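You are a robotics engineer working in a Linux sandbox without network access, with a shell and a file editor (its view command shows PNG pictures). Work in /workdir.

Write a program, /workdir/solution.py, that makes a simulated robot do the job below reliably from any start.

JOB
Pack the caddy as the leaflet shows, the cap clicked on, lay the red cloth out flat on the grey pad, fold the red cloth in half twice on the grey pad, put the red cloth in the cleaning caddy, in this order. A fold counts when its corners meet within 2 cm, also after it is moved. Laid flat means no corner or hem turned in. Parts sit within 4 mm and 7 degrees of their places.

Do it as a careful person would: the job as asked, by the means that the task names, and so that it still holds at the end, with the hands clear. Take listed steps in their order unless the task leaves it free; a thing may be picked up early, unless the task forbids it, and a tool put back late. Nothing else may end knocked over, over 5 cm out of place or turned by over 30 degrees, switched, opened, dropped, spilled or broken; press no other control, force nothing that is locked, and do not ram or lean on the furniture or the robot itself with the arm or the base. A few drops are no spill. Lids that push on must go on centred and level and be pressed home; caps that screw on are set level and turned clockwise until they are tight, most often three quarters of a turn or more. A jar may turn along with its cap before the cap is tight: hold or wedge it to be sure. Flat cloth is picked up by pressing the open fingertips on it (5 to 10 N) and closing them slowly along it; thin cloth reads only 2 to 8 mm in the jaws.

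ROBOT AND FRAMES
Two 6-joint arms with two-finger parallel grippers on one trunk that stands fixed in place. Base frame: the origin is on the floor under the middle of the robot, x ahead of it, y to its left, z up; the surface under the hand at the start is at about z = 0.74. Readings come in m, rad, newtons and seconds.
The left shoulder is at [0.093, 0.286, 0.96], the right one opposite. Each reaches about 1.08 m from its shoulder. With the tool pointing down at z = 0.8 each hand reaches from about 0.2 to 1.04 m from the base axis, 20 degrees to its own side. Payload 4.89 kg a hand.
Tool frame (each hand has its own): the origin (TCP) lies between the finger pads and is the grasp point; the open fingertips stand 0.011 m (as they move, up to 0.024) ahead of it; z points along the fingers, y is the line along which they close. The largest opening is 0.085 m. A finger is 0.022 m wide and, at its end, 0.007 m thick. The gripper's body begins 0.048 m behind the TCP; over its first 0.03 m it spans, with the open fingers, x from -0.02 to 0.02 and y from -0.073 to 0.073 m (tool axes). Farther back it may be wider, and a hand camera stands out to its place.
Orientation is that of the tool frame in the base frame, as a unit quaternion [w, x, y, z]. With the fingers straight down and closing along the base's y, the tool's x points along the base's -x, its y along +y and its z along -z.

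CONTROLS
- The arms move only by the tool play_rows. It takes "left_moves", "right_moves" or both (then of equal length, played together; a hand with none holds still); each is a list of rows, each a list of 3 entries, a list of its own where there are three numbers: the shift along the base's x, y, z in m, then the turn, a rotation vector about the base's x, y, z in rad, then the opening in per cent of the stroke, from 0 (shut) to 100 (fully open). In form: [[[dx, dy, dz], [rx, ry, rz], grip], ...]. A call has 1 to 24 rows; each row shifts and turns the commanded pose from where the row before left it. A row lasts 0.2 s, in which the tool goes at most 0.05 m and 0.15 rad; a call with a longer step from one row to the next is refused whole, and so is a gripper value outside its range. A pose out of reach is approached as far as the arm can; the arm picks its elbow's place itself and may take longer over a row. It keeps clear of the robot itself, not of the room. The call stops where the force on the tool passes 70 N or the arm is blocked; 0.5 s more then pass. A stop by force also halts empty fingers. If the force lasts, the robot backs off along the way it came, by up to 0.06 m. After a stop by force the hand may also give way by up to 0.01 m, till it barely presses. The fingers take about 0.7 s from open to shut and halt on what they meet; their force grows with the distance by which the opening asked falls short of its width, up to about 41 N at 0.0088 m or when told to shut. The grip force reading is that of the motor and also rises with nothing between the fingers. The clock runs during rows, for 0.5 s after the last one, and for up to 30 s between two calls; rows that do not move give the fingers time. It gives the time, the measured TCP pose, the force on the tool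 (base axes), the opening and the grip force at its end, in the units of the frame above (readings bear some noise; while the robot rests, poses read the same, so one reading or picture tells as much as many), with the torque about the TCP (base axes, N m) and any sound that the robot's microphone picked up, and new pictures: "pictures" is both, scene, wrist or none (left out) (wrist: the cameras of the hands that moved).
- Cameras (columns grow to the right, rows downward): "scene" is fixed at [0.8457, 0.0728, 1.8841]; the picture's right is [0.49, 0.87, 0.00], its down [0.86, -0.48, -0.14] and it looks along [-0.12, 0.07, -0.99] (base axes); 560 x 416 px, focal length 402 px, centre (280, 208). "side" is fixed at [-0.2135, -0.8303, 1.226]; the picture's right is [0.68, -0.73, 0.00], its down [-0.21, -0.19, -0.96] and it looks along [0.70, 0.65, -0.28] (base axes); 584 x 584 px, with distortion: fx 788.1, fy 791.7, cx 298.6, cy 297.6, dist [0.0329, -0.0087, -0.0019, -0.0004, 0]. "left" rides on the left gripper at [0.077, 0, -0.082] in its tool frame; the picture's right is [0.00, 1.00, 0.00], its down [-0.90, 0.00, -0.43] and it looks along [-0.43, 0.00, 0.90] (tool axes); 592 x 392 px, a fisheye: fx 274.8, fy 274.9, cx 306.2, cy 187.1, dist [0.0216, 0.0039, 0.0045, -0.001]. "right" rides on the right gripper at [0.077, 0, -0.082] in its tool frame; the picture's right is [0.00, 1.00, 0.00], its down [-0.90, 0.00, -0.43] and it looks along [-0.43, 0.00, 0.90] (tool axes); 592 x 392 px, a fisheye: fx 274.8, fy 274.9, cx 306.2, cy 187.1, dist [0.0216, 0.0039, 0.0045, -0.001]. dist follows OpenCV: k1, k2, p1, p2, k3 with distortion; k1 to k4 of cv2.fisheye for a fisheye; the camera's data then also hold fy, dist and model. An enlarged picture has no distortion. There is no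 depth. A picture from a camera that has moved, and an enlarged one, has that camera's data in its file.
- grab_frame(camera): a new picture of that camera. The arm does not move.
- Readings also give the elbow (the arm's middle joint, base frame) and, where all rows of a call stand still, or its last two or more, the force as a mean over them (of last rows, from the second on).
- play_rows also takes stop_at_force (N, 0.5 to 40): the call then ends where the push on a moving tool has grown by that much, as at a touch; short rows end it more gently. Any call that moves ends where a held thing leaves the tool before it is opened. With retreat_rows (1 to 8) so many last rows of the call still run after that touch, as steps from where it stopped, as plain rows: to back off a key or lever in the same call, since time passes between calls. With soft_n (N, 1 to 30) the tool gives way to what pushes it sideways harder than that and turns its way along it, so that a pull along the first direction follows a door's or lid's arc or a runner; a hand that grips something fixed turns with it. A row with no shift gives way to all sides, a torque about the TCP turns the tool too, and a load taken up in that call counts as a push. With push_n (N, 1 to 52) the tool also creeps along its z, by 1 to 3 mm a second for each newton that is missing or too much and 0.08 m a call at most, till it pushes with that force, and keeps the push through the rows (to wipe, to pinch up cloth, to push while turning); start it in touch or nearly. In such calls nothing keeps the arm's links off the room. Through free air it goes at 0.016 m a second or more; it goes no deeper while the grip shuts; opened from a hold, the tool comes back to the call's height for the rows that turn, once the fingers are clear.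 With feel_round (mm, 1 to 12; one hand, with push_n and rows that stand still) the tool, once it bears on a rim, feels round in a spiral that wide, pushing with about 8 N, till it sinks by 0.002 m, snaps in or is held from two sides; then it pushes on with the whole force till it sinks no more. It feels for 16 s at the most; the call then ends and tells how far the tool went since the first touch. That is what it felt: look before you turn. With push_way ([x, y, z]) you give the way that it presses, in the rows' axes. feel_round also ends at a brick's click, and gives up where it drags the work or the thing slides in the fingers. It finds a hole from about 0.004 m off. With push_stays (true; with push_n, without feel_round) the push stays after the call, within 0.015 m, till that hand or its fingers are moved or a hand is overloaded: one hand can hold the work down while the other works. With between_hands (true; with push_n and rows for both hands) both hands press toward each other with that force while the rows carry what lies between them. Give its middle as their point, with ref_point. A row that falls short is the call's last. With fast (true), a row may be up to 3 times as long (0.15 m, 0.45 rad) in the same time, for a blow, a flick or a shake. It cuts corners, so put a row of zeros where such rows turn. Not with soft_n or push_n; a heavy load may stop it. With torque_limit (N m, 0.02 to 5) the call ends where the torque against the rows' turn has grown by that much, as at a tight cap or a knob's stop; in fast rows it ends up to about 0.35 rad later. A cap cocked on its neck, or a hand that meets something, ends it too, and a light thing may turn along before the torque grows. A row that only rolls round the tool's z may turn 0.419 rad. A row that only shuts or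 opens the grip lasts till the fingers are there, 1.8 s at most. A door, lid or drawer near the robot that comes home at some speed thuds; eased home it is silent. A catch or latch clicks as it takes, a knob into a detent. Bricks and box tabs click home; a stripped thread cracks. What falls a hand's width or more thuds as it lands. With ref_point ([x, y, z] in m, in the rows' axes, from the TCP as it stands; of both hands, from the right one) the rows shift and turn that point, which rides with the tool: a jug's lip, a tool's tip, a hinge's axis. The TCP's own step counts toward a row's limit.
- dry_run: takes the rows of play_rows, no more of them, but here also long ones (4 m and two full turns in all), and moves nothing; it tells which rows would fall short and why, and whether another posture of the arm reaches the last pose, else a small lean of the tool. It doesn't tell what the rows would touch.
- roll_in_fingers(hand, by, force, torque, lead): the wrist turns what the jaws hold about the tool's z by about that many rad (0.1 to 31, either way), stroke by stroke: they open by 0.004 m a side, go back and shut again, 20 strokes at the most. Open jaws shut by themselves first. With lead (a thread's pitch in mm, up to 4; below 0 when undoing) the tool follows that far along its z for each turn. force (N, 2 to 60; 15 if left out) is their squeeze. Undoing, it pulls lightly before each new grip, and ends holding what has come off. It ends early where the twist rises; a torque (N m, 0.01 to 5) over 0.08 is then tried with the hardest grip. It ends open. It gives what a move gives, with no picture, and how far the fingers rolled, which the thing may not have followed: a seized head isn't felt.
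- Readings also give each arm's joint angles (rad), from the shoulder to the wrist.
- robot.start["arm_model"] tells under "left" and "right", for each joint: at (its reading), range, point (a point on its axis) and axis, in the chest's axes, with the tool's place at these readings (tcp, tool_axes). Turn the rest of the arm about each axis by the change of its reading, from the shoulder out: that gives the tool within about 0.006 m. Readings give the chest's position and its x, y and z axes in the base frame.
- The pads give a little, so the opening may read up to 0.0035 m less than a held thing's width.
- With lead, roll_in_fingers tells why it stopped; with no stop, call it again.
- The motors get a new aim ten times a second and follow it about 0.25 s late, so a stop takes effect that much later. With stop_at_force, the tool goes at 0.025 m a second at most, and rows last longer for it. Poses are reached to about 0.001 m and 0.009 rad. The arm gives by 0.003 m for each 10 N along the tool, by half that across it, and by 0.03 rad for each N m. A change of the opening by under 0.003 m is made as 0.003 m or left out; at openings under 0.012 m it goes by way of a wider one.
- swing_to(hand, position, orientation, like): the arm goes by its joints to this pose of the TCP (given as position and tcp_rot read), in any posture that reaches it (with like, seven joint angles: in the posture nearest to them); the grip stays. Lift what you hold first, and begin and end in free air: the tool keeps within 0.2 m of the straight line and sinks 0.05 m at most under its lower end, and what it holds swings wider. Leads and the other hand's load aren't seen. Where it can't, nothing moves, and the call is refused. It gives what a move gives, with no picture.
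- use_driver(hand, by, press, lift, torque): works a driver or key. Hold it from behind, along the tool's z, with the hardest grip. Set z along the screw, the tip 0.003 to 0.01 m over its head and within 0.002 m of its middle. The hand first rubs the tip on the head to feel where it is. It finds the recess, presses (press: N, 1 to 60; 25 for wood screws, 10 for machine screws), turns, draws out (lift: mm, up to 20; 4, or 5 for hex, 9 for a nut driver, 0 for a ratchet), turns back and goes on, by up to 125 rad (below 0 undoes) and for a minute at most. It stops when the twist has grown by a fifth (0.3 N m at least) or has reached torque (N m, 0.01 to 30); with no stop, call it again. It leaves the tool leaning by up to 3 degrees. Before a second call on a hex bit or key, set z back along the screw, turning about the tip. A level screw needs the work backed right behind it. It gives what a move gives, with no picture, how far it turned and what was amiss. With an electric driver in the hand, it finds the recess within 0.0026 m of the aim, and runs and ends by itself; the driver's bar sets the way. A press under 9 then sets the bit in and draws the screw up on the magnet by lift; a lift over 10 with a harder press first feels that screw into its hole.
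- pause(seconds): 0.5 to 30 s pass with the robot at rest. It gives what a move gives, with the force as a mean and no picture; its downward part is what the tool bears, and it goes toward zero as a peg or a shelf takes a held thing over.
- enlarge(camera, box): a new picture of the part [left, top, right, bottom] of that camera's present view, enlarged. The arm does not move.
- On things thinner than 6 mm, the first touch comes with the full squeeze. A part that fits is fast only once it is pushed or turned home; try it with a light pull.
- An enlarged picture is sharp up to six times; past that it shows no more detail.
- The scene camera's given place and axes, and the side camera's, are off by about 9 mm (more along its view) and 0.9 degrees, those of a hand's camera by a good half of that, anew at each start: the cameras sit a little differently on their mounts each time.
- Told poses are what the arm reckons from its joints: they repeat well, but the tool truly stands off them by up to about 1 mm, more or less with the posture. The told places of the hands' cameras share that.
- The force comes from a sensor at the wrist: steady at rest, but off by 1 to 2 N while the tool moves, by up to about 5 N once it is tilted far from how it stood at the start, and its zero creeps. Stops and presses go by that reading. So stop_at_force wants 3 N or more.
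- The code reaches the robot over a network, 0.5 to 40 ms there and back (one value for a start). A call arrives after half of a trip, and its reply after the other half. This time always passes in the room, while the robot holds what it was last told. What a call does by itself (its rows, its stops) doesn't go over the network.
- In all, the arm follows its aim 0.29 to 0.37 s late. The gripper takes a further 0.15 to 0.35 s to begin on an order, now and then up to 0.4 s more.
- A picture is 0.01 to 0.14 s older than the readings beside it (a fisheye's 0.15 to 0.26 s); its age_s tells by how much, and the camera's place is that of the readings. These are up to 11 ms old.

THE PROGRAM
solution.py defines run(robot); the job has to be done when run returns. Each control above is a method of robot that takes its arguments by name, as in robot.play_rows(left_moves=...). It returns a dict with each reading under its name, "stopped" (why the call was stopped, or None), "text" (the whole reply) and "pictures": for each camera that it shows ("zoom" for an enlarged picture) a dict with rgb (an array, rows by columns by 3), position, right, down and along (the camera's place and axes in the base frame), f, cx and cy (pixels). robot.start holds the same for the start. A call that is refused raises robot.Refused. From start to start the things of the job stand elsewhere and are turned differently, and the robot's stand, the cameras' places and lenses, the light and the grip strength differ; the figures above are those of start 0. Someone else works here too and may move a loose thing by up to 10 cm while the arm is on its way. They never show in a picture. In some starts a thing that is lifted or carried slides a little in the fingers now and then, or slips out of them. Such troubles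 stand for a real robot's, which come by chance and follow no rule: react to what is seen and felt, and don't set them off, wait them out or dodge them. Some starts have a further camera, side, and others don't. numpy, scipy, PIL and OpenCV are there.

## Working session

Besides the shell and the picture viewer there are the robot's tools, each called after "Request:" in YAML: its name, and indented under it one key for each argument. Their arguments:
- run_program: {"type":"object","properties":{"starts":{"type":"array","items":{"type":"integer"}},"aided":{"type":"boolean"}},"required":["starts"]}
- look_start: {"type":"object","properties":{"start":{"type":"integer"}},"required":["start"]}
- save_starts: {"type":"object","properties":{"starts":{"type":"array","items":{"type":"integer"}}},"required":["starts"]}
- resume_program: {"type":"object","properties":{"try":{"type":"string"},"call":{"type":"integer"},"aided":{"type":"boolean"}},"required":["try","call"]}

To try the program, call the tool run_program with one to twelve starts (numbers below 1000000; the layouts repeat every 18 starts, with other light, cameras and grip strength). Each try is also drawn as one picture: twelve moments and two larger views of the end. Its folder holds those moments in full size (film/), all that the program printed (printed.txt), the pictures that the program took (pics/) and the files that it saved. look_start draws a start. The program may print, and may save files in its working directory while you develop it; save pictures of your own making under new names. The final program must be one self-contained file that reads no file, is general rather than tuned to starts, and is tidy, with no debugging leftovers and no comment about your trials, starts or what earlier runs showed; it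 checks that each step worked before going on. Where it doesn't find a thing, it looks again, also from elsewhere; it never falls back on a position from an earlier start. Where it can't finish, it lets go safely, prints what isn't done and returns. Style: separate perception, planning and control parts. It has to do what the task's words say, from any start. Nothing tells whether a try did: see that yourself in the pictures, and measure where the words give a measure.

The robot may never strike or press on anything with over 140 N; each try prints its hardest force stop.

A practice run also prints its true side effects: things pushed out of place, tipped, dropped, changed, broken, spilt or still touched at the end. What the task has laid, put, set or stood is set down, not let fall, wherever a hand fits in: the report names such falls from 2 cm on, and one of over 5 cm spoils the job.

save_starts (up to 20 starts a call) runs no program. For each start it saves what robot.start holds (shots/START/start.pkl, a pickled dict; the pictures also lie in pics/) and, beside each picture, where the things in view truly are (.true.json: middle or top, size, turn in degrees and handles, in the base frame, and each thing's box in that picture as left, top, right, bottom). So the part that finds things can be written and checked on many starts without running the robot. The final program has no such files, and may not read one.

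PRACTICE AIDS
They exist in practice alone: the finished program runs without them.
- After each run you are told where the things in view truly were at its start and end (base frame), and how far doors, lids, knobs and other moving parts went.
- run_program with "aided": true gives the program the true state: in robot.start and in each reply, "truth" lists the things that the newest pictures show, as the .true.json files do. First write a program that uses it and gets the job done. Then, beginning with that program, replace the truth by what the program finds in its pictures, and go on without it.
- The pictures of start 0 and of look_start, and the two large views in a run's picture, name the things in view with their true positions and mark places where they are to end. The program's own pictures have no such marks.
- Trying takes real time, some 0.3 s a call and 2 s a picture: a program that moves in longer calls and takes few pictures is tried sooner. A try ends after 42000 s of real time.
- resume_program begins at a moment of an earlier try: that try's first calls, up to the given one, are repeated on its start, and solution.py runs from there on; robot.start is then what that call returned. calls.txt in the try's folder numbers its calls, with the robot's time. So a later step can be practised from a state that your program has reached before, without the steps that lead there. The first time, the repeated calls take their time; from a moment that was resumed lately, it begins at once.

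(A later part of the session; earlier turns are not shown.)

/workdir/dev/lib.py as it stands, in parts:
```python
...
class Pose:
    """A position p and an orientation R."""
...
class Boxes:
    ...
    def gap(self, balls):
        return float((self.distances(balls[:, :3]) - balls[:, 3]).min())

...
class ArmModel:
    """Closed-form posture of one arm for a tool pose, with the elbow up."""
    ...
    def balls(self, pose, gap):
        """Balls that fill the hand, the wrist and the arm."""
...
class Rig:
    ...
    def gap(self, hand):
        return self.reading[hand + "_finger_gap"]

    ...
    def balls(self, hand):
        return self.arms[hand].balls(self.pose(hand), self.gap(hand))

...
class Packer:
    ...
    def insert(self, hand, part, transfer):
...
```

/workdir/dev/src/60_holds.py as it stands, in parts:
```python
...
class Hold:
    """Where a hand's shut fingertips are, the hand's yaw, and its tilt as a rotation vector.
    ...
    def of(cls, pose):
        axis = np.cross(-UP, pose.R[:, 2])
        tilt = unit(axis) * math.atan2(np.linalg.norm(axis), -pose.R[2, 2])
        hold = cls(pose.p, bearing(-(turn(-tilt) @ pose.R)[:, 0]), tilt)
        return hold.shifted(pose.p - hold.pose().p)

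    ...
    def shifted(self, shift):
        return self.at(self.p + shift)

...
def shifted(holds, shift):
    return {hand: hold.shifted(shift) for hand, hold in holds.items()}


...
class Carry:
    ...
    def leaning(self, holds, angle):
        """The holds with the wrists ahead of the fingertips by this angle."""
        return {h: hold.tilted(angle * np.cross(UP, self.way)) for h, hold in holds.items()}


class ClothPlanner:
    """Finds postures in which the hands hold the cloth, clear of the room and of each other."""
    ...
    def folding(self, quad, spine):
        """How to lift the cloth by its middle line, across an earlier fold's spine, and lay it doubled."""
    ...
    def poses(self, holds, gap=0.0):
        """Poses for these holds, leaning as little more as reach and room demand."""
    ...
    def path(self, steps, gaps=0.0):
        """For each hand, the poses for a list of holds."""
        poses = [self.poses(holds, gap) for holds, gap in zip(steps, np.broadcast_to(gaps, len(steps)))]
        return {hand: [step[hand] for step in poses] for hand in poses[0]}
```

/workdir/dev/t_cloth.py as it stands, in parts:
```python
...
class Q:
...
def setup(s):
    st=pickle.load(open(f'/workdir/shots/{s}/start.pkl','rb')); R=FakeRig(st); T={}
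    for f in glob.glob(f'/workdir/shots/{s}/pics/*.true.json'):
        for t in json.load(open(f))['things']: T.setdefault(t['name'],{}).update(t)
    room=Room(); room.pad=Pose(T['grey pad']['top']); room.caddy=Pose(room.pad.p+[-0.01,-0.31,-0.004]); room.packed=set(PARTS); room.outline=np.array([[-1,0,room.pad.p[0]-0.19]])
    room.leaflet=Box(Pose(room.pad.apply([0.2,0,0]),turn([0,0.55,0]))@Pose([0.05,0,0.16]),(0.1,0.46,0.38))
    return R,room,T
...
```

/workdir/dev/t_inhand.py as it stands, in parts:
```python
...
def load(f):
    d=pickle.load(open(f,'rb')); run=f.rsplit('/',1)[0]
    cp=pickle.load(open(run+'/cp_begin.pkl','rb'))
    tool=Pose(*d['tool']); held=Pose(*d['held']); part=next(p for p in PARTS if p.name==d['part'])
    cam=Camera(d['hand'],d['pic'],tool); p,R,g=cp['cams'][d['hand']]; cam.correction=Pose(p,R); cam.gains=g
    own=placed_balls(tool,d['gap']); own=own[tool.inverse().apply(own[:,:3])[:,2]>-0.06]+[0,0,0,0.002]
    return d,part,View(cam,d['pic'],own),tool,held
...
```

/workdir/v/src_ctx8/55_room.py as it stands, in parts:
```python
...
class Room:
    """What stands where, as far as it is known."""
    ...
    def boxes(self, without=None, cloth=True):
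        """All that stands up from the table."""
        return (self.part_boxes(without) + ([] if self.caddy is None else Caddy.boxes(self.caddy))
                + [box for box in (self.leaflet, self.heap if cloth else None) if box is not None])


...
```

```bash
cd /workdir/dev; cat src/90_job.py src/40_cloth.py; cat fake.py; cat var.py build.py
```

```text
# ======================================================================================
# The job
# ======================================================================================

class Job:
    """Takes the steps in their order, and keeps the list of what is still to do."""

    CLOTH_STEPS = ["lay the cloth flat", "fold it once", "fold it again", "put it in the caddy"]

    def __init__(self, robot):
        room = Room()
        self.rig = Rig(robot, room)
        self.survey = Survey(self.rig, room)
        self.packer = Packer(self.rig, room, self.survey)
        self.folder = Folder(self.rig, room, self.survey)
        self.to_do = ["pack the " + part.name for part in PARTS] + self.CLOTH_STEPS

    def work(self):
        self.survey.begin()
        checkpoint(self.rig, "begin")  #D
        for part in PARTS:
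            self.survey.overview()
            self.packer.pack(part)
            self.to_do.pop(0)
            checkpoint(self.rig, part.name.split()[-1])  #D
        for _ in range(4):
            self.to_do = list(self.CLOTH_STEPS)
            try:
                return self.see_to_cloth()
            except Trouble as trouble:
                print("Starting afresh with the cloth, as %s." % trouble)
                log("TROUBLE afresh", trouble)  #D
                self.folder.free_hands()
        raise Trouble("the cloth does not come out right")

    def see_to_cloth(self):
        quad, spine = self.folder.lay_flat(), None
        checkpoint(self.rig, "flat")  #D
        for _ in range(2):
            self.to_do.pop(0)
            quad, spine = self.folder.fold(quad, spine)
        self.to_do.pop(0)
        self.folder.stow(quad, spine)
        self.to_do.pop(0)

    def let_go(self):
        """Sets down what the hands hold and takes them clear, as far as that can be done."""
        worker = self.packer if len(self.to_do) > len(self.CLOTH_STEPS) else self.folder
        for step in (worker.free_hands, self.rig.park):
            try:
                step()
            except Trouble as trouble:
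                print("While letting go: %s." % trouble)


def run(robot):
    debug_start(robot)  #D
    job = Job(robot)
    try:
        job.work()
    except Trouble as trouble:
        log("GIVING UP", trouble)  #D
        print("Giving up, as %s." % trouble)
        job.let_go()
    except Exception: log(traceback.format_exc())  #D
    print("Not done: %s." % ", ".join(job.to_do) if job.to_do else "The job is done.")
# ======================================================================================
# Perception: the cloth
# ======================================================================================

CLOTH_SIDE = 0.296
# With no, one and two folds: by how much a side may be short or long, and the outline uneven.
TOLERANCES = ((0.008, 0.012, 0.007), (0.008, 0.013, 0.008), (0.012, 0.015, 0.012))


def disc(radius):
    return cv2.getStructuringElement(cv2.MORPH_ELLIPSE, (2 * radius + 1,) * 2)


class Edge:
    """A stretch of the cloth's outline, with a point for each millimetre and the cloth on its left."""

    def __init__(self, line, merit=0.0):
        self.line, self.merit = line, merit
        self.length = Sheet.STEP * (len(line) - 1)

    def at(self, run):
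        """The point this far along, and the way out of the cloth there."""
        index = int(np.clip(run / Sheet.STEP, 0, len(self.line) - 1))
        near = self.line[max(index - 22, 0):index + 23]
        return self.line[index], np.cross(unit(near[-1] - near[0]), UP)


class Sheet:
    """The cloth as one view shows it, laid onto a level plane; share is how much of it lies open."""

    STEP = 0.001

    def __init__(self, view, centre, size, table):
        self.plan = Plan(centre, size, self.STEP)
        self.rgb = cv2.GaussianBlur(self.plan.picture(view), (0, 0), 0.8)
        self.colours = Colours(self.rgb)
        self.seen = self.plan.seen(view) & within(table, self.plan.points, -0.004)
        self.mask = self.segment()
        self.share = self.mask.sum() * (self.STEP / CLOTH_SIDE) ** 2
        self.outline = np.zeros((0, 3))
        if self.share:
            contour = cv2.findContours(self.mask, cv2.RETR_EXTERNAL, cv2.CHAIN_APPROX_NONE)[0][0]
            self.outline = self.evenly(self.plan.point(contour[:, 0]))

    def segment(self):
        """The checks that are red or pink, and the white ones among and beside them."""
        colours = self.colours
        pink = cv2.morphologyEx((colours.pink & self.seen).astype(np.uint8), cv2.MORPH_OPEN, disc(1))
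        labels, count = ndimage.label(cv2.morphologyEx(pink, cv2.MORPH_CLOSE, disc(10)))
        sizes = np.bincount(labels.ravel(), minlength=2)[1:]
        if sizes.max() * self.STEP ** 2 < 0.001:
            return np.zeros_like(pink)
        core = ndimage.binary_fill_holes(labels == 1 + sizes.argmax()).astype(np.uint8)
        weight = (core & pink).astype(np.float32)
        red = self.rgb[..., 0]
        usual = cv2.blur(red * weight, (61, 61)) / (cv2.blur(weight, (61, 61)) + 1e-6)
        white = ((red > 0.72 * usual) & (colours.redness > -0.1) & ~colours.wood & ~colours.yellow
                 & (cv2.dilate(core, disc(22)) > 0) & self.seen)
        mask = cv2.morphologyEx((white | (weight > 0)).astype(np.uint8), cv2.MORPH_OPEN, disc(1))
        mask = cv2.morphologyEx(mask | cv2.erode(core, disc(5)), cv2.MORPH_CLOSE, disc(2))
        labels, _ = ndimage.label(mask)
        return ndimage.binary_fill_holes(
            labels == 1 + np.bincount(labels.ravel())[1:].argmax()).astype(np.uint8)

    def evenly(self, points):
        """A closed line, smoothed, counterclockwise and with a point for each millimetre."""
        points = ndimage.gaussian_filter1d(points, 1.2, axis=0, mode="wrap")
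        if np.cross(points - points.mean(0), np.roll(points, -1, 0) - points)[:, 2].sum() < 0:
            points = points[::-1]
        points = np.vstack([points, points[:1]])
        run = np.append(0.0, np.cumsum(np.linalg.norm(np.diff(points, axis=0), axis=1)))
        return np.column_stack([np.interp(np.arange(0, run[-1], self.STEP), run, c) for c in points.T])

    def bends(self, reach=16):
        """By how much the outline turns left round each of its points."""
        line = self.outline
        ahead, behind = np.roll(line, -reach, 0) - line, line - np.roll(line, reach, 0)
        return np.arctan2(np.cross(behind, ahead)[:, 2], (behind * ahead).sum(1))

    def alignment(self):
        """0 to 1 for each point of the outline: how well the checks run along it, as at a hem."""
        line = ndimage.gaussian_filter1d(self.outline, 6, axis=0, mode="wrap")
        inward = np.cross(UP, np.roll(line, -1, 0) - np.roll(line, 1, 0))
        inward /= np.linalg.norm(inward, axis=1, keepdims=True)
        cells = self.plan.cell(line[:, None] + np.arange(0.003, 0.0245, self.STEP)[:, None] * inward[:, None])
        strip = cv2.remap(self.colours.redness.astype(np.float32), *np.float32(cells.transpose(2, 0, 1)),
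                          cv2.INTER_LINEAR)

        def along(values):
            return ndimage.uniform_filter1d(values, 43, axis=0, mode="wrap")

        base = along(strip).mean(1) ** 2
        stripes = along(strip).var(1) * np.maximum(along(strip.mean(1) ** 2) - base, 0.0)
        return 2 * np.sqrt(stripes) / (along((strip ** 2).mean(1)) - base + 1e-9)

    def hems(self):
        """Stretches of the outline that are hems rather than folds, the best first."""
        count, bends = len(self.outline), self.bends()
        peaks = (bends == ndimage.maximum_filter1d(bends, 21, mode="wrap")) & (bends > 0.55)
        worth = np.clip(self.alignment() - 0.55, -0.2, 0.25) / 0.25
        worth[peaks & (bends > 1.15) | (bends < -1.0)] = -count
        line, peaks, hems = np.vstack([self.outline] * 3), np.flatnonzero(np.tile(peaks, 3)), []
        first, size = np.meshgrid(np.arange(count, 2 * count, 2), np.arange(60, min(300, count // 2), 2))
        early, late = line[first + 30] - line[first], line[first + size] - line[first + size - 30]
        least = 0.7 if self.share > 0.35 else 0.15
        straight = (early * late).sum(-1) > least * (early ** 2).sum(-1)
        while first.size:
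            total = np.cumsum(np.tile(worth, 3))
            merits = np.where(straight, total[first + size] - total[first - 1], 0.0)
            if merits.max() < 25:
                break
            a, b = first.flat[merits.argmax()], (first + size).flat[merits.argmax()]
            worth[np.arange(a, b) % count] = -count
            a = min(peaks[(peaks > a - 36) & (peaks < a + 10)], key=lambda i: abs(i - a), default=a)
            b = min(peaks[(peaks < b + 36) & (peaks > b - 10)], key=lambda i: abs(i - b), default=b)
            hems.append(Edge(line[a:b + 1], self.STEP * merits.max()))
        return hems

    def tips(self, shunned=None):
        """Where the outline juts out; first what looks like a corner and is far from the shunned point."""
        bends, aligned = self.bends(25), self.alignment()
        peaks = np.flatnonzero((bends == ndimage.maximum_filter1d(bends, 41, mode="wrap")) & (bends > 0.5))
        scores = np.minimum(bends, 1.6) + np.roll(aligned, 28) + np.roll(aligned, -28)
        if shunned is not None:
            scores += 10 * np.linalg.norm(self.outline - shunned, axis=1)
        return self.outline[peaks[np.argsort(-scores[peaks])]]

    def ends(self):
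        """The two points of the outline that lie farthest apart."""
        points = self.outline[::3]
        return points[list(np.unravel_index(cdist(points, points).argmax(), (len(points),) * 2))]

    def depth(self, points):
        """How far inside the outline the points lie; below zero outside."""
        cells = np.clip(self.plan.cell(points).round().astype(int), 0, len(self.mask) - 1)
        return (np.where(self.mask[cells[:, 1], cells[:, 0]] > 0, 1.0, -1.0)
                * cdist(np.asarray(points)[:, :2], self.outline[:, :2]).min(1))


class Quad:
    """Four straight edges fitted to a sheet's outline; edge i runs from corner i to the next."""

    def __init__(self, sheet):
        self.sheet, line = sheet, sheet.outline
        middle, _, angle = cv2.minAreaRect((1000 * line[:, :2]).astype(np.float32))
        middle = at_height(np.array(middle) / 1000, sheet.plan.z)
        self.outs, offsets = [], []
        for quarter in range(4):
            out = heading(wrap(math.radians(angle), math.pi / 2) + quarter * math.pi / 2)
            depth, across = (line - middle) @ out, (line - middle) @ np.cross(UP, out)
            near = (depth > 0.6 * depth.max()) & (np.abs(across) < 0.85 * np.abs(across).max())
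            depth, across, weights = depth[near], across[near], np.ones(near.sum())
            for scale in (0.008, 0.004, 0.002, 0.002):
                slope, offset = np.polyfit(across, depth, 1, w=weights)
                inside = offset + slope * across - depth
                weights = 1 / (1 + (inside / np.where(inside > 0, scale, 2 * scale)) ** 2)
            self.outs.append(unit(out - slope * np.cross(UP, out)))
            offsets.append(self.outs[-1] @ (middle + offset * out))
        self.corners = np.array([at_height(np.linalg.solve(
            [self.outs[i - 1][:2], self.outs[i][:2]], [offsets[i - 1], offsets[i]]), middle[2])
            for i in range(4)])
        self.middle = self.corners.mean(0)
        self.lengths = np.linalg.norm(np.roll(self.corners, -1, 0) - self.corners, axis=1)
        self.blunt = cdist(self.corners, line).min(1)
        inside = np.array(offsets) - line @ np.transpose(self.outs)
        self.dents = np.array([inside[inside.argmin(1) == i, i].max(initial=0.0) for i in range(4)])
        self.bulge = -inside.min()

    def midpoint(self, edge):
        return (self.corners[edge] + self.corners[(edge + 1) % 4]) / 2

    def flaw(self, folds):
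        """Why this is not the whole cloth, lying neatly and folded across these edges; None if it is."""
        wanted = np.full(4, CLOTH_SIDE)
        for edge in folds:
            wanted[[(edge - 1) % 4, (edge + 1) % 4]] /= 2
        under, over, ragged = TOLERANCES[len(folds)]
        if (wanted - self.lengths).max() > under or (self.lengths - wanted).max() > over:
            return "its sides measure %s mm" % np.round(1000 * self.lengths).astype(int).tolist()
        if max(self.dents.max(), self.bulge, self.blunt.max() - 0.001) > ragged:
            return "its outline is ragged"
        return None
"""dry test of the cloth control with a kinematic stand-in robot"""
import sys; sys.path.insert(0,'/workdir'); import os; os.makedirs('/tmp/fk',exist_ok=True)
import t_cloth, solution as s, numpy as np, pickle, copy
from scipy.spatial.transform import Rotation
D=t_cloth.D; os.chdir('/tmp/fk'); open('log.txt','w')
class Bot:
    def __init__(b,st): b.start=st; b.r={k:copy.deepcopy(v) for k,v in st.items()}; b.r['stopped']=None; b.r['text']=''; b.rows=0
    def play_rows(b,**k):
        for h in s.HANDS:
            rows=k.get(h+'_moves',[]); assert len(rows)<=24
            for i,(d,r,g) in enumerate(rows):
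                assert np.linalg.norm(d)<=0.05 and np.linalg.norm(r)<=0.15 and 0<=g<=100,(d,r,g)
                b.r[h+'_position']=(np.array(b.r[h+'_position'])+d).tolist(); w,x,y,z=b.r[h+'_tcp_rot']
                x,y,z,w=(Rotation.from_rotvec(r)*Rotation.from_quat([x,y,z,w])).as_quat(); b.r[h+'_tcp_rot']=[w,x,y,z]; b.r[h+'_finger_gap']=max(g*0.00085,0.004)
            if rows: b.r[h+'_wrist_force']=[0,0,k.get('push_n',0)]; n=len(rows)
        b.r['time_s']+=0.2*n+0.5
        if k.get('stop_at_force')==3.0 and abs(b.r['left_position'][1]-b.r['right_position'][1])>0.22: return dict(b.r,stopped='as much as was asked')
        return dict(b.r)
    def pause(b,seconds): return dict(b.r)
s.TIPS[0]=False; s.hung=lambda *a:0; s.corners_now=lambda *a:0; s.shot=lambda *a:0; s.checkpoint=lambda *a:0; s.corner_spread=lambda *a:0; s.LIMIT[0]=1e9
for n in map(int,sys.argv[1:]):
    R,room,T=t_cloth.setup(n); r2=s.Room(); r2.pad=s.Pose(room.pad.p); r2.caddy=s.Pose(room.caddy.p); r2.packed=set(s.PARTS); r2.leaflet=room.leaflet; r2.outline=np.array([[-1,0,room.pad.p[0]-0.19]])
    bot=Bot(pickle.load(open(f'/workdir/shots/{n}/start.pkl','rb'))); rig=s.Rig(bot,r2); f=s.Folder(rig,r2,None); rig.move(s.PARKING); m=r2.pad.p+[0,0.01,0.002]
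    def tr(tag,fn):
        t=bot.r['time_s']
        try: fn(); rig.park()
        except s.Trouble as e:
            import traceback; print(n,tag,'TROUBLE',e,[(x.name,x.line[:50]) for x in traceback.extract_tb(e.__traceback__)][2:5]); f.free_hands()
        return '%s %.0f'%(tag,bot.r['time_s']-t)
    out=[]
    def Q(m,a,b,yaw=0):
        q=t_cloth.Q(m,a,b,yaw); S=s.Sheet.__new__(s.Sheet); c=q.corners; S.outline=np.vstack([np.linspace(c[i],c[(i+1)%4],100) for i in range(4)]); S.depth=lambda p: np.ones(len(p)); S.share=0.25; q.sheet=S; q.flaw=lambda f:None; return q
    import glob
    f.inspect=lambda: Q(m,.2,.2).sheet
    class Sv: track_caddy=staticmethod(lambda b: np.zeros(3)); cloth_middle=staticmethod(lambda: m)
    f.survey=Sv; RQ=s.Quad if 'RQ' not in globals() else RQ
    if os.environ.get('SPREAD'):
      s.Quad=lambda sh: Q(m+[-0.09,0.02,0],.2,.296,0.05)
      for fn in ['027_start0/sheet01','027_start0/sheet03','027_start4/sheet01','027_start4/sheet03','027_start4/sheet05','027_start4/sheet08','026_start0/sheet05','027_start8/sheet01','027_start8/sheet03']:
        S=t_cloth.rebuild(pickle.load(open(f'/workdir/runs/{fn}.pkl','rb'))); S.__class__=s.Sheet; S=t_cloth.moved(S,(np.array(T['red cloth']['centre']) if fn.endswith('01') else m+[-0.05,0.05,0])-S.outline.mean(0)); g=s.opening_grabs(S,None,None)
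        out.append(tr(fn[8:]+str([len(x.places) for x in g]),lambda: out.append(next((i for i,x in enumerate(g) if f.open_out(x)),'NO WAY'))))
      for e in range(4): out.append(tr('slide%d'%e,lambda: f.slide(Q(m-0.06*s.heading(e*np.pi/2),.296,.296,0.05),e)))
    s.Quad=lambda sh: Q(m,.148,.148)
    for comb in (1,0):
        s.P['comb']=comb; out.append(tr('f1/%d'%comb,lambda: f.fold(Q(m,.296,.296))))
    out.append(tr('f2 turn',lambda: f.fold(Q(m+[-0.035,0,0],.148,.296),0))); out.append(tr('f2 straight',lambda: f.fold(Q(m,.296,.148),3)))
    f.inspect=lambda: Q(r2.caddy.apply(s.Caddy.TRAY_MIDDLE),.15,.15).sheet
    for k in 'xy':
      s.P['stow']=k; out.append(tr('stow'+k,lambda: f.stow(Q(m+[-0.035,0,0],.148,.148),0)))
    print(n,out)
"""var.py 'python dict of start -> variant' [limit]: writes v_.py"""
import sys,pickle,numpy as np
V=eval(sys.argv[1]); K={n:np.round(pickle.load(open(f'/workdir/shots/{n}/start.pkl','rb'))['pictures']['scene']['position'],4).tolist() for n in V}
open('/workdir/dev/v_.py','w').write('KEYS, VARIANTS, TIME_LIMIT = %r, %r, %s\n'%(K,V,sys.argv[2] if len(sys.argv)>2 else 1300))
import glob,sys,os
D=os.path.dirname(os.path.abspath(__file__))
def source(): return "\n\n".join(open(f).read().rstrip()+"\n" for f in sorted(glob.glob(D+'/src/*.py')))
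if __name__=='__main__':
    s=source()
    open(D+'/lib.py','w').write(s)
    for extra in sys.argv[1:]:
        s+="\n\n"+open(extra).read()
    compile(s,'solution.py','exec')
    open(D+'/../solution.py','w').write(s)
    print(len(s.splitlines()),'lines')
```

```bash
cd /workdir/dev; cat src/70_ctl.py src/72_survey.py
```

```text
# ======================================================================================
# Control: the robot's motions and senses
# ======================================================================================

ROW_SHIFT, ROW_TURN, ROWS_PER_CALL = 0.046, 0.144, 24
PARKING = {"left": Pose([0.45, 0.5, 1.05], tool_axes()), "right": Pose([0.45, -0.5, 1.05], tool_axes())}


def other_hand(hand):
    return HANDS[hand == HANDS[0]]


class Rig:
    """Keeps the newest readings, turns poses into rows and takes the pictures."""

    def __init__(self, robot, room):
        self.robot, self.room = robot, room
        self.reading = robot.start
        chest = np.array(robot.start["chest position"])
        self.arms = {h: ArmModel(robot.start["arm_model"][h], chest) for h in HANDS}
        self.cameras = {name: Camera(name, robot.start["pictures"][name],
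                                     self.pose(name) if name in HANDS else None)
                        for name in HANDS + ("scene",)}
        self.asked = {h: self.gap(h) for h in HANDS}
        self.loads = dict.fromkeys(HANDS)
        self.still = True

    def pose(self, hand):
        w, x, y, z = self.reading[hand + "_tcp_rot"]
        return Pose(self.reading[hand + "_position"], Rotation.from_quat([x, y, z, w]).as_matrix())

    def gap(self, hand):
        return self.reading[hand + "_finger_gap"]

    def force(self, hand):
        return np.array(self.reading[hand + "_wrist_force"])

    def squeeze(self, hand):
        return self.reading[hand + "_grip_force"]

    def heard(self, *sounds):
        return any(line.startswith("heard") and sound in line
                   for line in self.reading["text"].splitlines() for sound in sounds)

    def balls(self, hand):
        return self.arms[hand].balls(self.pose(hand), self.gap(hand))

    def play(self, paths, gaps=None, **options):
        """Plays one row for each pose of the hands' paths; tells whether a touch ended it."""
        count = len(next(iter(paths.values())))
        gaps = {h: np.broadcast_to((gaps or {}).get(h, self.asked[h]), count) for h in paths}
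        last = {h: self.pose(h) for h in paths}
        for hand, path in paths.items():
            if not all(self.arms[hand].reaches(pose, 0.001) for pose in path):
                raise Trouble("the %s hand cannot reach along its path" % hand)
        for first in range(0, count, ROWS_PER_CALL):
            moves = {}
            for hand, path in paths.items():
                rows = []
                for i in range(first, min(first + ROWS_PER_CALL, count)):
                    self.asked[hand] = float(np.clip(gaps[hand][i], 0.0, STROKE))
                    rows.append([(path[i].p - last[hand].p).tolist(),
                                 turn_between(last[hand].R, path[i].R).tolist(),
                                 100.0 * self.asked[hand] / STROKE])
                    last[hand] = path[i]
                moves[hand + "_moves"] = rows
            try:
                self.reading, self.still = self.robot.play_rows(**moves, **options), False
            except self.robot.Refused as refusal:
                raise Trouble("the robot refused a move: %s" % refusal) from refusal
            played(self, paths, count, options)  #D
            reason = self.reading["stopped"]
            if reason and ("as much as was asked" in reason
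                           or "feel_round" in options and "left the tool" not in reason):
                return True
            if reason:
                raise Stopped(reason)
        return False

    def move(self, goals, gaps=None, step=ROW_SHIFT, **options):
        """Moves the hands together along straight lines through their lists of poses."""
        goals = {h: [self.pose(h)] + (g if isinstance(g, list) else [g]) for h, g in goals.items()}
        paths = {h: [] for h in goals}
        for leg in range(1, len(next(iter(goals.values())))):
            count = 1
            for poses in goals.values():
                a, b = poses[leg - 1], poses[leg]
                count = max(count, math.ceil(np.linalg.norm(b.p - a.p) / step),
                            math.ceil(np.linalg.norm(turn_between(a.R, b.R)) / ROW_TURN))
            for hand, poses in goals.items():
                paths[hand] += [poses[leg - 1].toward(poses[leg], (i + 1) / count)
                                for i in range(count)]
        return self.play(paths, gaps, **options)

    def grip(self, gaps, rows=1, **options):
        """Takes the fingers to these openings, in so many rows."""
        return self.play({h: [self.pose(h)] * rows for h in gaps},
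                         {h: np.linspace(self.asked[h], g, rows + 1)[1:] for h, g in gaps.items()},
                         **options)

    def travel(self, hand, goal, gap=None):
        """Takes the hand, with what it holds, round the obstacles to the goal."""
        widest = max(self.gap(hand), gap or 0.0)
        route = plan_route(self.arms[hand], self.pose(hand), goal, widest, self.room,
                           self.balls(other_hand(hand)), self.loads[hand])
        self.move({hand: route}, None if gap is None else {hand: gap})

    def parked(self, hand):
        return np.linalg.norm(self.pose(hand).p - PARKING[hand].p) < 0.01

    def park(self, *hands):
        """Takes the hands out of each other's way and out of the scene camera's view."""
        for hand in sorted(hands or HANDS, key=lambda h: self.pose(h).p[0]):
            if not self.parked(hand):
                self.travel(hand, PARKING[hand])

    def rest(self, seconds=0.5):
        self.reading, self.still = self.robot.pause(seconds=seconds), True

    def view(self, camera, take, key):
        if not self.still:
            self.rest()
        balls = [self.balls(hand) for hand in HANDS if hand != camera]
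        if camera in HANDS:
            tool, own = self.pose(camera), placed_balls(self.pose(camera), self.gap(camera))
            balls.append(own[tool.inverse().apply(own[:, :3])[:, 2] > -0.06])
        blockers = np.vstack(balls) + [0.0, 0.0, 0.0, 0.002]
        reply = take()
        pictured(self, camera, reply)  #D
        return View(self.cameras[camera], reply["pictures"][key], blockers)

    def look(self, camera):
        return self.view(camera, lambda: self.robot.grab_frame(camera=camera), camera)

    def zoom(self, camera, point, size):
        """An enlarged view that is about this high (m) at the point."""
        own = self.cameras[camera]
        eye = (self.pose(camera) @ own.mount if camera in HANDS else own.mount) @ own.correction
        shape = np.array([1.0, 1.0]) if camera in HANDS else own.lens.size / own.lens.size[1]
        half = min(own.lens.f[0] * math.atan(size / 2 / np.linalg.norm(point - eye.p)), 190.0) * shape
        middle = np.clip(own.lens.pixels(eye.inverse().apply(point)), half, own.lens.size - half)
        box = [int(v) for v in np.concatenate([middle - half, middle + half])]
        return self.view(camera, lambda: self.robot.enlarge(camera=camera, box=box), "zoom")
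# ======================================================================================
# Control: looking
# ======================================================================================

FAIR_FIT, GOOD_FIT, SURE_FIT = 0.55, 0.68, 0.79


class Survey:
    """Takes pictures, and keeps the room up to date with what they show."""

    def __init__(self, rig, room):
        self.rig, self.room = rig, room
        self.views = {part: [] for part in PARTS}
        self.cap_known = False

    def begin(self):
        """Finds the pad, and from its outline how each camera sits on its mount."""
        rig, room = self.rig, self.room
        rig.move(PARKING)
        for _ in range(3):
            scene = rig.look("scene")
            room.pad = Pad.spot(scene)
            if room.pad:
                break
        else:
            raise Trouble("the grey pad is not to be seen")
        seen, room.leaflet = room.pad, spot_leaflet(scene, room.pad)
        for _ in range(2):
            views = self.pad_views("left", 1.0) + self.pad_views("right", -1.0)
            guess = next(filter(None, map(Pad.spot, views)), room.pad)
            room.pad, shares = calibrate(guess, views, 0.05, 0.01)
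            log("calibrated", room.pad.p, np.round(shares, 2))  #D
            if np.median(shares) > 0.6:
                break
        room.pad = calibrate(self.touch_pad(), views, 0.005)[0]
        log("touched", room.pad.p)  #D
        rig.park()
        aim_camera(scene, seen.p, room.pad.p)
        calibrate(room.pad, [rig.zoom("scene", room.pad.p, 0.56)], 1e-5)
        room.outline = spot_table(scene, room.pad)

    def touch_pad(self):
        """The pad's pose, with its height as the shut fingertips feel it."""
        rig, pad = self.rig, self.room.pad
        tool = Pose(pad.apply([-0.08, -0.06, finger_reach(0.0)]), tool_axes())
        rig.travel("right", tool.raised(0.04), 0.0)
        touched = (rig.move({"right": tool.raised(0.006)}, step=0.005, stop_at_force=4.0)
                   or rig.move({"right": tool.raised(-0.008)}, step=0.001, stop_at_force=3.0))
        height = rig.pose("right").p[2] - tool.p[2]
        rig.move({"right": tool.raised(0.04)})
        return pad.raised(height) if touched and abs(height) < 0.006 else pad

    def pad_views(self, hand, side):
        rig, views = self.rig, []
        rig.park(other_hand(hand))
        for yaws, leans in (((0.0,), (0.45,)), ((-1.5 * side, -1.2 * side), (-0.2, 0.0, 0.2)),
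                            ((0.0,), (-0.1, 0.1)), ((1.5 * side, 1.2 * side), (-0.2, 0.0, 0.2)),
                            ((2.6 * side, 2.2 * side), (-0.5, -0.7))):
            pose = plan_look(rig.arms[hand], rig.cameras[hand].mount, self.room.pad.p, 0.38,
                             self.room, yaws, leans)
            if pose:
                rig.travel(hand, pose)
                views.append(rig.look(hand))
        return views

    def screened(self, view, without=None):
        return view.behind(self.room.boxes(without, cloth=False))

    def overview(self):
        """Finds the caddy, the leaflet, the loose parts and the cloth with the scene camera."""
        rig, room = self.rig, self.room
        rig.park()
        scene = rig.look("scene")
        room.leaflet = spot_leaflet(scene, room.pad)
        rough = Caddy.spot(scene, room.table) or room.caddy
        if rough is None:
            raise Trouble("the caddy is not to be seen")
        room.caddy = rough
        zooms = [rig.zoom("scene", rough.raised(Caddy.HEIGHT).p, 0.42)]
        room.caddy = Caddy.refine(rough, [zooms[0].behind(room.part_boxes())], 0.01)[0]
        earlier, room.loose = room.loose, {}
        for part in (BOTTLE, ERASER, BRUSH, CAP):
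            if part in room.packed:
                continue
            hints = [scene.on_level(middle, room.table + 0.02)
                     for middle in colour_blobs(self.screened(scene), part.key, room.outline)[:3]]
            best = FAIR_FIT
            for hint in ([earlier[part].p] if part in earlier else []) + hints:
                view = next((z for z in zooms if z.frames(hint, 75)), None)
                if view is None:
                    view = rig.zoom("scene", hint, 0.42)
                    zooms.append(view)
                best = max(best, self.spot(part, view, best))
                if best > SURE_FIT:
                    break
        room.heap = spot_heap(scene.behind(room.part_boxes()), room.table, room.outline)
        told(self)  #D

    def cloth(self):
        """Finds the caddy and the cloth, and takes the cloth's shape from an enlarged view."""
        rig, room = self.rig, self.room
        for _ in range(3):
            self.overview()
            if room.heap:
                middle = at_height(room.heap.pose.p, room.level_at(room.heap.pose.p) + 0.002)
                size = max(2 * np.linalg.norm(room.heap.half[:2]) + 0.06, 0.3)
                sheet = Sheet(rig.zoom("scene", middle, size).behind(room.part_boxes() + [room.leaflet]),
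                              middle, size + 0.04, room.outline)
                if sheet.share:
                    return sheet
        raise Trouble("the cloth is not to be seen")

    def cloth_middle(self):
        """The middle of what the scene camera sees of the cloth past the hands; None if it sees none."""
        room = self.room
        heap = spot_heap(self.rig.look("scene").behind(room.part_boxes()), room.table, room.outline)
        return heap and heap.pose.p

    def spot(self, part, view, least):
        """Seeks a part in a view and notes its pose if the fit passes least; returns the fit, or zero."""
        view = self.screened(view, part)
        pose, score = spot_part(part, view, self.room.outline, self.room.level_at)
        log("  spot", part.name, view.camera.name, round(score, 2), pose and pose.p)  #D
        if score > least:
            self.room.loose[part], self.views[part] = pose, [view]
            self.cap_known &= part is not CAP
        return score if score > least else 0.0

    def peer(self, hand, point, distance, **choices):
        """Takes the hand's camera to where it looks at the point; tells whether it could."""
        rig = self.rig
        pose = plan_look(rig.arms[hand], rig.cameras[hand].mount, point, distance, self.room, **choices)
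        if pose:
            rig.park(other_hand(hand))
            rig.travel(hand, pose, STROKE)
        return pose is not None

    def find(self, part):
        """Looks for a part with the scene camera, then with the hands' cameras all over the table."""
        rig, room = self.rig, self.room
        self.overview()
        seat = room.seat(part)
        if part not in room.loose or np.linalg.norm((room.loose[part].p - seat.p)[:2]) < 0.03:
            self.check_seat(part)
        if part not in room.loose:
            rig.park()
            view = rig.zoom("scene", room.caddy.p, 0.42).behind(room.part_boxes() + [room.leaflet])
            pose, score = spot_part(part, view, room.outline, lambda _: room.table + Caddy.WALL_HEIGHT, PROPPED)
            log("  on the caddy", round(score, 2), pose and off(rig, part, pose))  #D
            if score > FAIR_FIT:
                room.loose[part], self.views[part] = pose, [view]
                if self.peer("right", pose.p, 0.24, leans=np.arange(0.2, 0.9, 0.1)):
                    self.check_loose("right", part)
        for y, x in itertools.product((0.3, 0.0, -0.3, 0.55, -0.55), (-0.08, 0.16)):
            hand, point = HANDS[y < 0], room.pad.apply([x, y, 0.0])
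            if part not in room.loose and self.peer(hand, point, 0.4):
                self.spot(part, rig.zoom(hand, point, 0.42), GOOD_FIT)
        if part not in room.loose:
            raise Trouble("the %s is not to be seen" % part.name)

    def close_up(self, hand, part, pose):
        return self.screened(self.rig.zoom(hand, pose.p, 1.1 * part.size.max() + 0.05), part)

    def check_loose(self, hand, part):
        """Takes a close look at a loose part, and finds it anew if it has been moved."""
        room = self.room
        view = self.close_up(hand, part, room.loose[part])
        pose, score = refine_part(part, room.loose[part], [view])
        unmoved = np.linalg.norm(pose.p - room.loose[part].p) < 0.004
        log("  check", part.name, round(score, 2), off(self.rig, part, pose))  #D
        if score > GOOD_FIT:
            self.views[part] = self.views[part][-2:] + [view] if unmoved else [view]
            room.loose[part] = refine_part(part, pose, self.views[part], reaches=(0.004, 0.003))[0]
            log("  joint", len(self.views[part]), off(self.rig, part, room.loose[part]))  #D
            return room.loose[part]
        propped, score = refine_part(part, pose, self.views[part][-2:] + [view], PROPPED,
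                                     (0.015, 0.008, 0.004, 0.002))
        log("  propped", round(score, 2), off(self.rig, part, propped))  #D
        if not self.spot(part, self.rig.zoom(hand, pose.p, 0.4), max(score - 0.05, FAIR_FIT)):
            if score < GOOD_FIT:
                del room.loose[part]
                raise Trouble("the %s is not where it was seen" % part.name)
            room.loose[part], self.views[part] = propped, self.views[part] + [view]
        return room.loose[part]

    def in_hand(self, hand):
        """The held part's pose in the tool's frame as the hand's camera shows it; None if it does not."""
        tool, (part, held) = self.rig.pose(hand), self.rig.loads[hand]
        view = self.close_up(hand, part, tool @ held).seen_from(tool)
        tips = Pose([0.0, 0.0, finger_reach(self.rig.gap(hand))])
        guesses = [tips @ Pose(np.zeros(3), turn([0.0, pivot, 0.0])) @ tips.inverse() @ held
                   for pivot in (0.0, 0.15, -0.15)]
        pose, share = max((fit_pose(part, guess, [view], GRIPPED, (0.008, 0.004, 0.002, 0.001))
                           for guess in guesses), key=lambda fit: fit[1])
        log("  in hand", part.name, round(share, 2), (1000 * (pose.p - held.p)).round(1), np.degrees(turn_between(held.R, pose.R)).round(1), off(self.rig, part, tool @ pose))  #D
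        return pose if share > 0.35 else None

    def check_cap(self):
        """Looks at an end of the loose cap, to tell its open end from its top."""
        rig, room = self.rig, self.room
        cap = room.loose[CAP]
        for hand in sorted(HANDS, key=lambda h: np.linalg.norm(cap.p - rig.arms[h].base)):
            endwise = wrap(bearing(cap.R[:, 2]) - rig.arms[hand].outward(cap.p), math.pi)
            choices = {} if abs(cap.R[2, 2]) > 0.7 else dict(
                yaws=endwise + np.array([0.0, 0.5, -0.5, 0.8, -0.8]), leans=(0.35, 0.6))
            if self.peer(hand, cap.p, 0.22, **choices):
                cap = self.check_loose(hand, CAP)
                view = self.views[CAP][-1]
                seen = refine_part(CAP, cap, [view], reaches=(0.003, 0.0015))[0]
                facing = cap.R[:, 2] @ unit(view.pose.p - cap.p)
                log("  hollow", round(hollowness(view, seen), 2), round(facing, 2))  #D
                if abs(facing) > 0.3:
                    if (hollowness(view, seen) > 0.2) == (facing > 0):
                        room.loose[CAP] = Pose(cap.p, cap.R * [1, -1, -1])
                    self.cap_known = True
                    return

    def check_caddy(self, hand, point):
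        """Takes a close look at the caddy round a point; returns how far that point has moved."""
        rig, room = self.rig, self.room
        part, held = rig.loads[hand] or (None, None)
        screens = room.part_boxes(part) + (part.boxes(rig.pose(hand) @ held) if part else [])
        before = room.caddy
        pose, share = Caddy.refine(before, [rig.zoom(hand, point, 0.3).behind(screens)])
        log("  caddy", round(share, 2), caddy_off(rig, pose))  #D
        if share < FAIR_FIT:
            wide = rig.look(hand).behind(screens)
            guesses = [before, Caddy.spot(rig.look("scene"), room.table), Caddy.spot(wide, room.table)]
            pose, share = max((Caddy.refine(guess, [wide], 0.02) for guess in guesses if guess),
                              key=lambda fit: fit[1])
            log("  caddy anew", round(share, 2), caddy_off(rig, pose))  #D
            if share < 0.4:
                raise Trouble("the caddy is not where it was seen")
        room.caddy = pose
        return np.linalg.norm((pose @ before.inverse()).apply(point) - point)

    def track_caddy(self, screen):
        """Looks past the hands and a screen at the caddy; returns how its tray has shifted."""
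        rig, room = self.rig, self.room
        before, screens = room.caddy, room.part_boxes() + [screen]
        pose, share = Caddy.refine(before, [rig.zoom("scene", before.p, 0.42).behind(screens)], 0.01)
        log("  tracked", round(share, 2), caddy_off(rig, pose))  #D
        if share < FAIR_FIT:
            guess = Caddy.spot(rig.look("scene"), room.table) or before
            pose, share = Caddy.refine(guess, [rig.zoom("scene", guess.p, 0.42).behind([screen])], 0.02)
            log("  tracked anew", round(share, 2), caddy_off(rig, pose))  #D
        if share > FAIR_FIT:
            room.caddy = pose
        return room.caddy.apply(Caddy.TRAY_MIDDLE) - before.apply(Caddy.TRAY_MIDDLE)

    def check_seat(self, part):
        """Looks at a part's place; a part that is seen there counts as loose at that pose."""
        room = self.room
        elsewhere, room.loose[part] = room.loose.get(part), room.seat(part).raised(0.01)
        reached = self.peer("right", room.seat(part).p, 0.24, leans=np.arange(0.2, 0.9, 0.1))
        del room.loose[part]
        if not reached:
            raise Trouble("the caddy is out of reach")
        self.check_caddy("right", room.seat(part).p)
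        seat = room.seat(part)
        view = self.close_up("right", part, seat)
        fits = [refine_part(part, seat.raised(height), [view], (0.001, 0.001, 0.004, 0.03, 0.03, 0.05),
                            (0.006, 0.004, 0.002)) for height in (0.0, 0.01, 0.02)]
        pose, score = max(fits, key=lambda fit: fit[1] - 4.0 * abs(fit[0].p[2] - seat.p[2]))
        log("  seated", part.name, [round(f[1], 2) for f in fits], (pose.p - seat.p) * 1000, round(part.offset(pose, seat)[1], 3), off(self.rig, part, pose))  #D
        if score > 0.45:
            room.loose[part], self.views[part] = pose, []
        elif elsewhere:
            room.loose[part] = elsewhere
```

```bash
cd /workdir/dev; cat > /tmp/d5.py <<'E'
import sys; sys.path.insert(0,'/workdir'); sys.path.insert(0,'/workdir/dev')
import t_cloth, solution as s, numpy as np, pickle
for n in (5,11,1,0):
    R,room,T=t_cloth.setup(n); r2=s.Room(); r2.pad=s.Pose(room.pad.p); r2.caddy=s.Pose(room.caddy.p); r2.packed=set(s.PARTS); r2.leaflet=room.leaflet; r2.outline=np.array([[-1,0,room.pad.p[0]-0.19]])
    st=pickle.load(open(f'/workdir/shots/{n}/start.pkl','rb'))
    arms={h:s.ArmModel(st['arm_model'][h],np.array(st['chest position'])) for h in s.HANDS}
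    pl=s.ClothPlanner(arms,r2); m=r2.pad.p+[0,0.01,0.002]
    q=t_cloth.Q(m,.296,.296,0)
    c=pl.folding(q,None); print(n,r2.pad.p,{h:(x.p.round(3),round(x.yaw,2),x.tilt.round(2)) for h,x in c.end.items()})
    end=c.leaning(c.end,0.5)
    for a in (0,0.02,0.045):
      for up in (0,0.04):
        hs=s.shifted(end,a*c.way+up*s.UP)
        try:
            ps=pl.poses(hs,0.022); print('  ',a,up,{h:(s.Hold.of(p).tilt.round(2), round(pl.boxes.gap(arms[h].balls(p,0.022)),3)) for h,p in ps.items()})
        except s.Trouble as e: print('  ',a,up,e)
E
python3 /tmp/d5.py; sed -n 1,127p src/55_room.py
```

```text
5 [ 0.83  -0.085  0.744] {'left': (array([0.85 , 0.056, 0.75 ]), 1.57, array([ 0., -0.,  0.])), 'right': (array([ 0.85 , -0.206,  0.75 ]), 1.57, array([ 0., -0.,  0.]))}
   0 0 {'left': (array([-0.1 ,  0.22,  0.  ]), 0.125), 'right': (array([ 0.03,  0.35, -0.  ]), 0.008)}
   0 0.04 {'left': (array([-0.1 ,  0.22,  0.  ]), 0.146), 'right': (array([ 0.03,  0.35, -0.  ]), 0.017)}
   0.02 0 the hands have no room to carry the cloth
   0.02 0.04 {'left': (array([-0.13,  0.13,  0.  ]), 0.137), 'right': (array([ 0.04,  0.26, -0.  ]), 0.012)}
   0.045 0 the hands have no room to carry the cloth
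   0.045 0.04 {'left': (array([-0.15,  0.08,  0.  ]), 0.121), 'right': (array([ 0.05,  0.2 , -0.  ]), 0.006)}
11 [0.78  0.065 0.744] {'left': (array([0.8  , 0.206, 0.75 ]), 1.57, array([ 0., -0.,  0.])), 'right': (array([ 0.8  , -0.056,  0.75 ]), -1.57, array([-0.,  0.,  0.]))}
   0 0 {'left': (array([ 0. ,  0.5, -0. ]), 0.095), 'right': (array([ 0.05,  0.36, -0.  ]), 0.043)}
   0 0.04 {'left': (array([ 0. ,  0.5, -0. ]), 0.116), 'right': (array([ 0.05,  0.36, -0.  ]), 0.051)}
   0.02 0 {'left': (array([-0.01,  0.47,  0.  ]), 0.081), 'right': (array([ 0.08,  0.3 , -0.  ]), 0.036)}
   0.02 0.04 {'left': (array([-0.01,  0.44,  0.  ]), 0.105), 'right': (array([ 0.08,  0.3 , -0.  ]), 0.044)}
   0.045 0 {'left': (array([-0.02,  0.38,  0.  ]), 0.069), 'right': (array([ 0.09,  0.25, -0.  ]), 0.031)}
   0.045 0.04 {'left': (array([-0.03,  0.35,  0.  ]), 0.093), 'right': (array([ 0.1 ,  0.22, -0.  ]), 0.038)}
1 [ 0.78  -0.135  0.744] {'left': (array([0.8  , 0.006, 0.75 ]), 1.57, array([ 0., -0.,  0.])), 'right': (array([ 0.8  , -0.256,  0.75 ]), -1.57, array([-0.,  0.,  0.]))}
   0 0 {'left': (array([-0.09,  0.31,  0.  ]), 0.115), 'right': (array([-0. ,  0.5,  0. ]), 0.043)}
   0 0.04 {'left': (array([-0.09,  0.31,  0.  ]), 0.136), 'right': (array([-0. ,  0.5,  0. ]), 0.051)}
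   0.02 0 {'left': (array([-0.11,  0.25,  0.  ]), 0.104), 'right': (array([-0. ,  0.5,  0. ]), 0.04)}
   0.02 0.04 {'left': (array([-0.11,  0.25,  0.  ]), 0.125), 'right': (array([ 0.  ,  0.47, -0.  ]), 0.048)}
   0.045 0 {'left': (array([-0.14,  0.17,  0.  ]), 0.091), 'right': (array([ 0.01,  0.41, -0.  ]), 0.04)}
   0.045 0.04 {'left': (array([-0.14,  0.17,  0.  ]), 0.112), 'right': (array([ 0.01,  0.38, -0.  ]), 0.047)}
0 [0.78  0.015 0.744] {'left': (array([0.8  , 0.156, 0.75 ]), 1.57, array([ 0., -0.,  0.])), 'right': (array([ 0.8  , -0.106,  0.75 ]), -1.57, array([-0.,  0.,  0.]))}
   0 0 {'left': (array([-0.01,  0.47,  0.  ]), 0.098), 'right': (array([ 0.02,  0.44, -0.  ]), 0.043)}
   0 0.04 {'left': (array([-0.01,  0.47,  0.  ]), 0.119), 'right': (array([ 0.03,  0.41, -0.  ]), 0.051)}
   0.02 0 {'left': (array([-0.02,  0.41,  0.  ]), 0.087), 'right': (array([ 0.05,  0.36, -0.  ]), 0.038)}
   0.02 0.04 {'left': (array([-0.02,  0.41,  0.  ]), 0.108), 'right': (array([ 0.05,  0.36, -0.  ]), 0.045)}
   0.045 0 {'left': (array([-0.04,  0.33,  0.  ]), 0.075), 'right': (array([ 0.06,  0.3 , -0.  ]), 0.034)}
   0.045 0.04 {'left': (array([-0.04,  0.33,  0.  ]), 0.096), 'right': (array([ 0.07,  0.27, -0.  ]), 0.041)}
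SLIDE = 0.03


class Room:
    """What stands where, as far as it is known."""

    SEATS = {part: Pose(socket + UP * (middle - Caddy.SOCKET_DEPTH), turn(UP * math.pi / 2))
             for part, socket, middle in ((BOTTLE, Caddy.ROUND_SOCKET, 0.063),
                                          (CAP, Caddy.ROUND_SOCKET, 0.116),
                                          (ERASER, Caddy.WIDE_SOCKET, 0.0425),
                                          (BRUSH, Caddy.SMALL_SOCKET, 0.0675))}

    def __init__(self):
        self.pad = self.caddy = self.leaflet = self.heap = self.outline = None
        self.loose = {}
        self.packed = set()

    @property
    def table(self):
        return self.pad.p[2] - Pad.THICKNESS

    @property
    def brink(self):
        """How far before the pad's middle the table ends."""
        runs = np.arange(Pad.SIDE / 2, 0.4, 0.002)
        return runs[within(self.outline, self.pad.apply(np.outer(runs, [-1.0, 0.0, 0.0])))].max(initial=runs[0])

    def seat(self, part):
        return self.caddy @ self.SEATS[part]

    def level_at(self, points):
        """Height of the table, the pad or the caddy under the points."""
        level = np.where((np.abs(self.pad.inverse().apply(points)[..., :2]) < Pad.SIDE / 2).all(-1),
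                         self.pad.p[2], self.table)
        if self.caddy is None:
            return level
        local = self.caddy.inverse().apply(points)[..., :2]
        floor = np.where(local[..., 0] > Caddy.SIZE[0] / 2 - Caddy.BLOCK, Caddy.HEIGHT, Caddy.FLOOR)
        return np.where((np.abs(local) < np.array(Caddy.SIZE) / 2).all(-1), self.table + floor, level)

    def part_boxes(self, without=None):
        poses = {**self.loose, **{part: self.seat(part) for part in self.packed}}
        return [box for part, pose in poses.items() if part is not without
                for box in part.boxes(pose)]

    def boxes(self, without=None, cloth=True):
        """All that stands up from the table."""
        return (self.part_boxes(without) + ([] if self.caddy is None else Caddy.boxes(self.caddy))
                + [box for box in (self.leaflet, self.heap if cloth else None) if box is not None])


def glide(arm, a, b):
    """Close poses from a to b, along which the wrist stays inside its range."""
    tilt = np.cross(a.R[:, 2], b.R[:, 2])
    tilt = unit(tilt) * math.atan2(np.linalg.norm(tilt), a.R[:, 2] @ b.R[:, 2])
    first, last = arm.roll(a), arm.roll(b)

    def between(count):
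        return [arm.rolled(a.p + t * (b.p - a.p), turn(t * tilt) @ a.R[:, 2], first + t * (last - first))
                for t in np.arange(count + 1) / count]

    rough = between(8)
    swing = max(np.linalg.norm(turn_between(p.R, q.R)) for p, q in zip(rough, rough[1:])) * 8
    return between(max(1, math.ceil(np.linalg.norm(b.p - a.p) / 0.038), math.ceil(swing / 0.125)))[1:]


def plan_route(arm, start, goal, gap, room, other_arm, load=None):
    """A path from start to goal that keeps clear and low; load is (part, its pose in the tool)."""
    boxes = Boxes(room.boxes(without=load and load[0]))

    def clearance(pose):
        balls = arm.balls(pose, gap)
        if load:
            balls = np.vstack([balls, load[0].balls_at((pose @ load[1]).raised(-SLIDE / 2))])
        return min(boxes.gap(balls), (balls[:, 2] - balls[:, 3]).min() - room.pad.p[2],
                   ball_gap(balls, other_arm) - 0.01)

    def lifted(pose, height):
        return arm.drawn_in(Pose(at_height(pose.p, height), pose.R))

    def least_height(pose, margin):
        return next((z for z in np.arange(pose.p[2], 1.3, 0.015)
                     if clearance(lifted(pose, z)) > margin), np.inf)

    def route(track, margin):
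        """The track, raised over what is in its way."""
        needs = [min(margin, at_start + 0.25 * np.linalg.norm(q.p - start.p),
                     at_goal + 0.25 * np.linalg.norm(q.p - goal.p)) for q in track]
        heights = np.array([least_height(q, need) for q, need in zip(track, needs)])
        if not np.isfinite(heights).all():
            return None
        bumps = np.where(heights > [q.p[2] for q in track], heights, 0.0)
        apart = np.abs(np.subtract.outer(*[np.arange(len(track))] * 2))
        heights = np.maximum(heights, (bumps - 0.025 * np.maximum(apart - 1, 0)).max(1))
        path = [start] + [lifted(q, z) for q, z in zip(track, heights)] + [goal]
        needs = [at_start] + needs + [at_goal]
        for a, b, need in zip(path, path[1:], np.minimum(needs[:-1], needs[1:])):
            if not arm.reaches(b, 0.003) or clearance(a.toward(b, 0.5)) < min(need, 0.012) - 0.002:
                return None
        return [b for a, b in zip(path, path[1:])
                if np.linalg.norm(b.p - a.p) + np.abs(b.R - a.R).max() > 1e-4] or [goal]

    at_start, at_goal = clearance(start) - 0.002, clearance(goal) - 0.002
    direct = [start] + glide(arm, start, goal)
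    hubs = [arm.drawn_in(direct[len(direct) // 2], inward) for inward in (0.12, 0.25)]
    tracks = [direct] + [[start] + glide(arm, start, hub) + glide(arm, hub, goal) for hub in hubs]
    for margin in (0.028, 0.012):
        routes = []
        for track in tracks:
            routes += filter(None, [route(track, margin)])
            if routes and not load:
                break
        if routes:
            return min(routes, key=lambda r: sum(q.p[2] - room.table for q in r))
    raise Trouble("no free way for the hand")


def plan_look(arm, mount, target, distance, room, yaws=(0.0, 0.6, -0.6, 1.2, -1.2), leans=None):
    """A pose from which the hand's camera looks at the target from this far; None if there is none."""
    boxes = Boxes(room.boxes())
    for lean in np.arange(-0.2, 0.9, 0.1) if leans is None else leans:
        for yaw in yaws:
            R = tool_axes(arm.outward(target) + yaw, lean)
            pose = Pose(target - R @ (distance * mount.R[:, 2] + mount.p), R)
            if arm.reaches(pose, 0.02) and boxes.gap(arm.balls(pose, STROKE)) > 0.035:
                return pose
    return None
```

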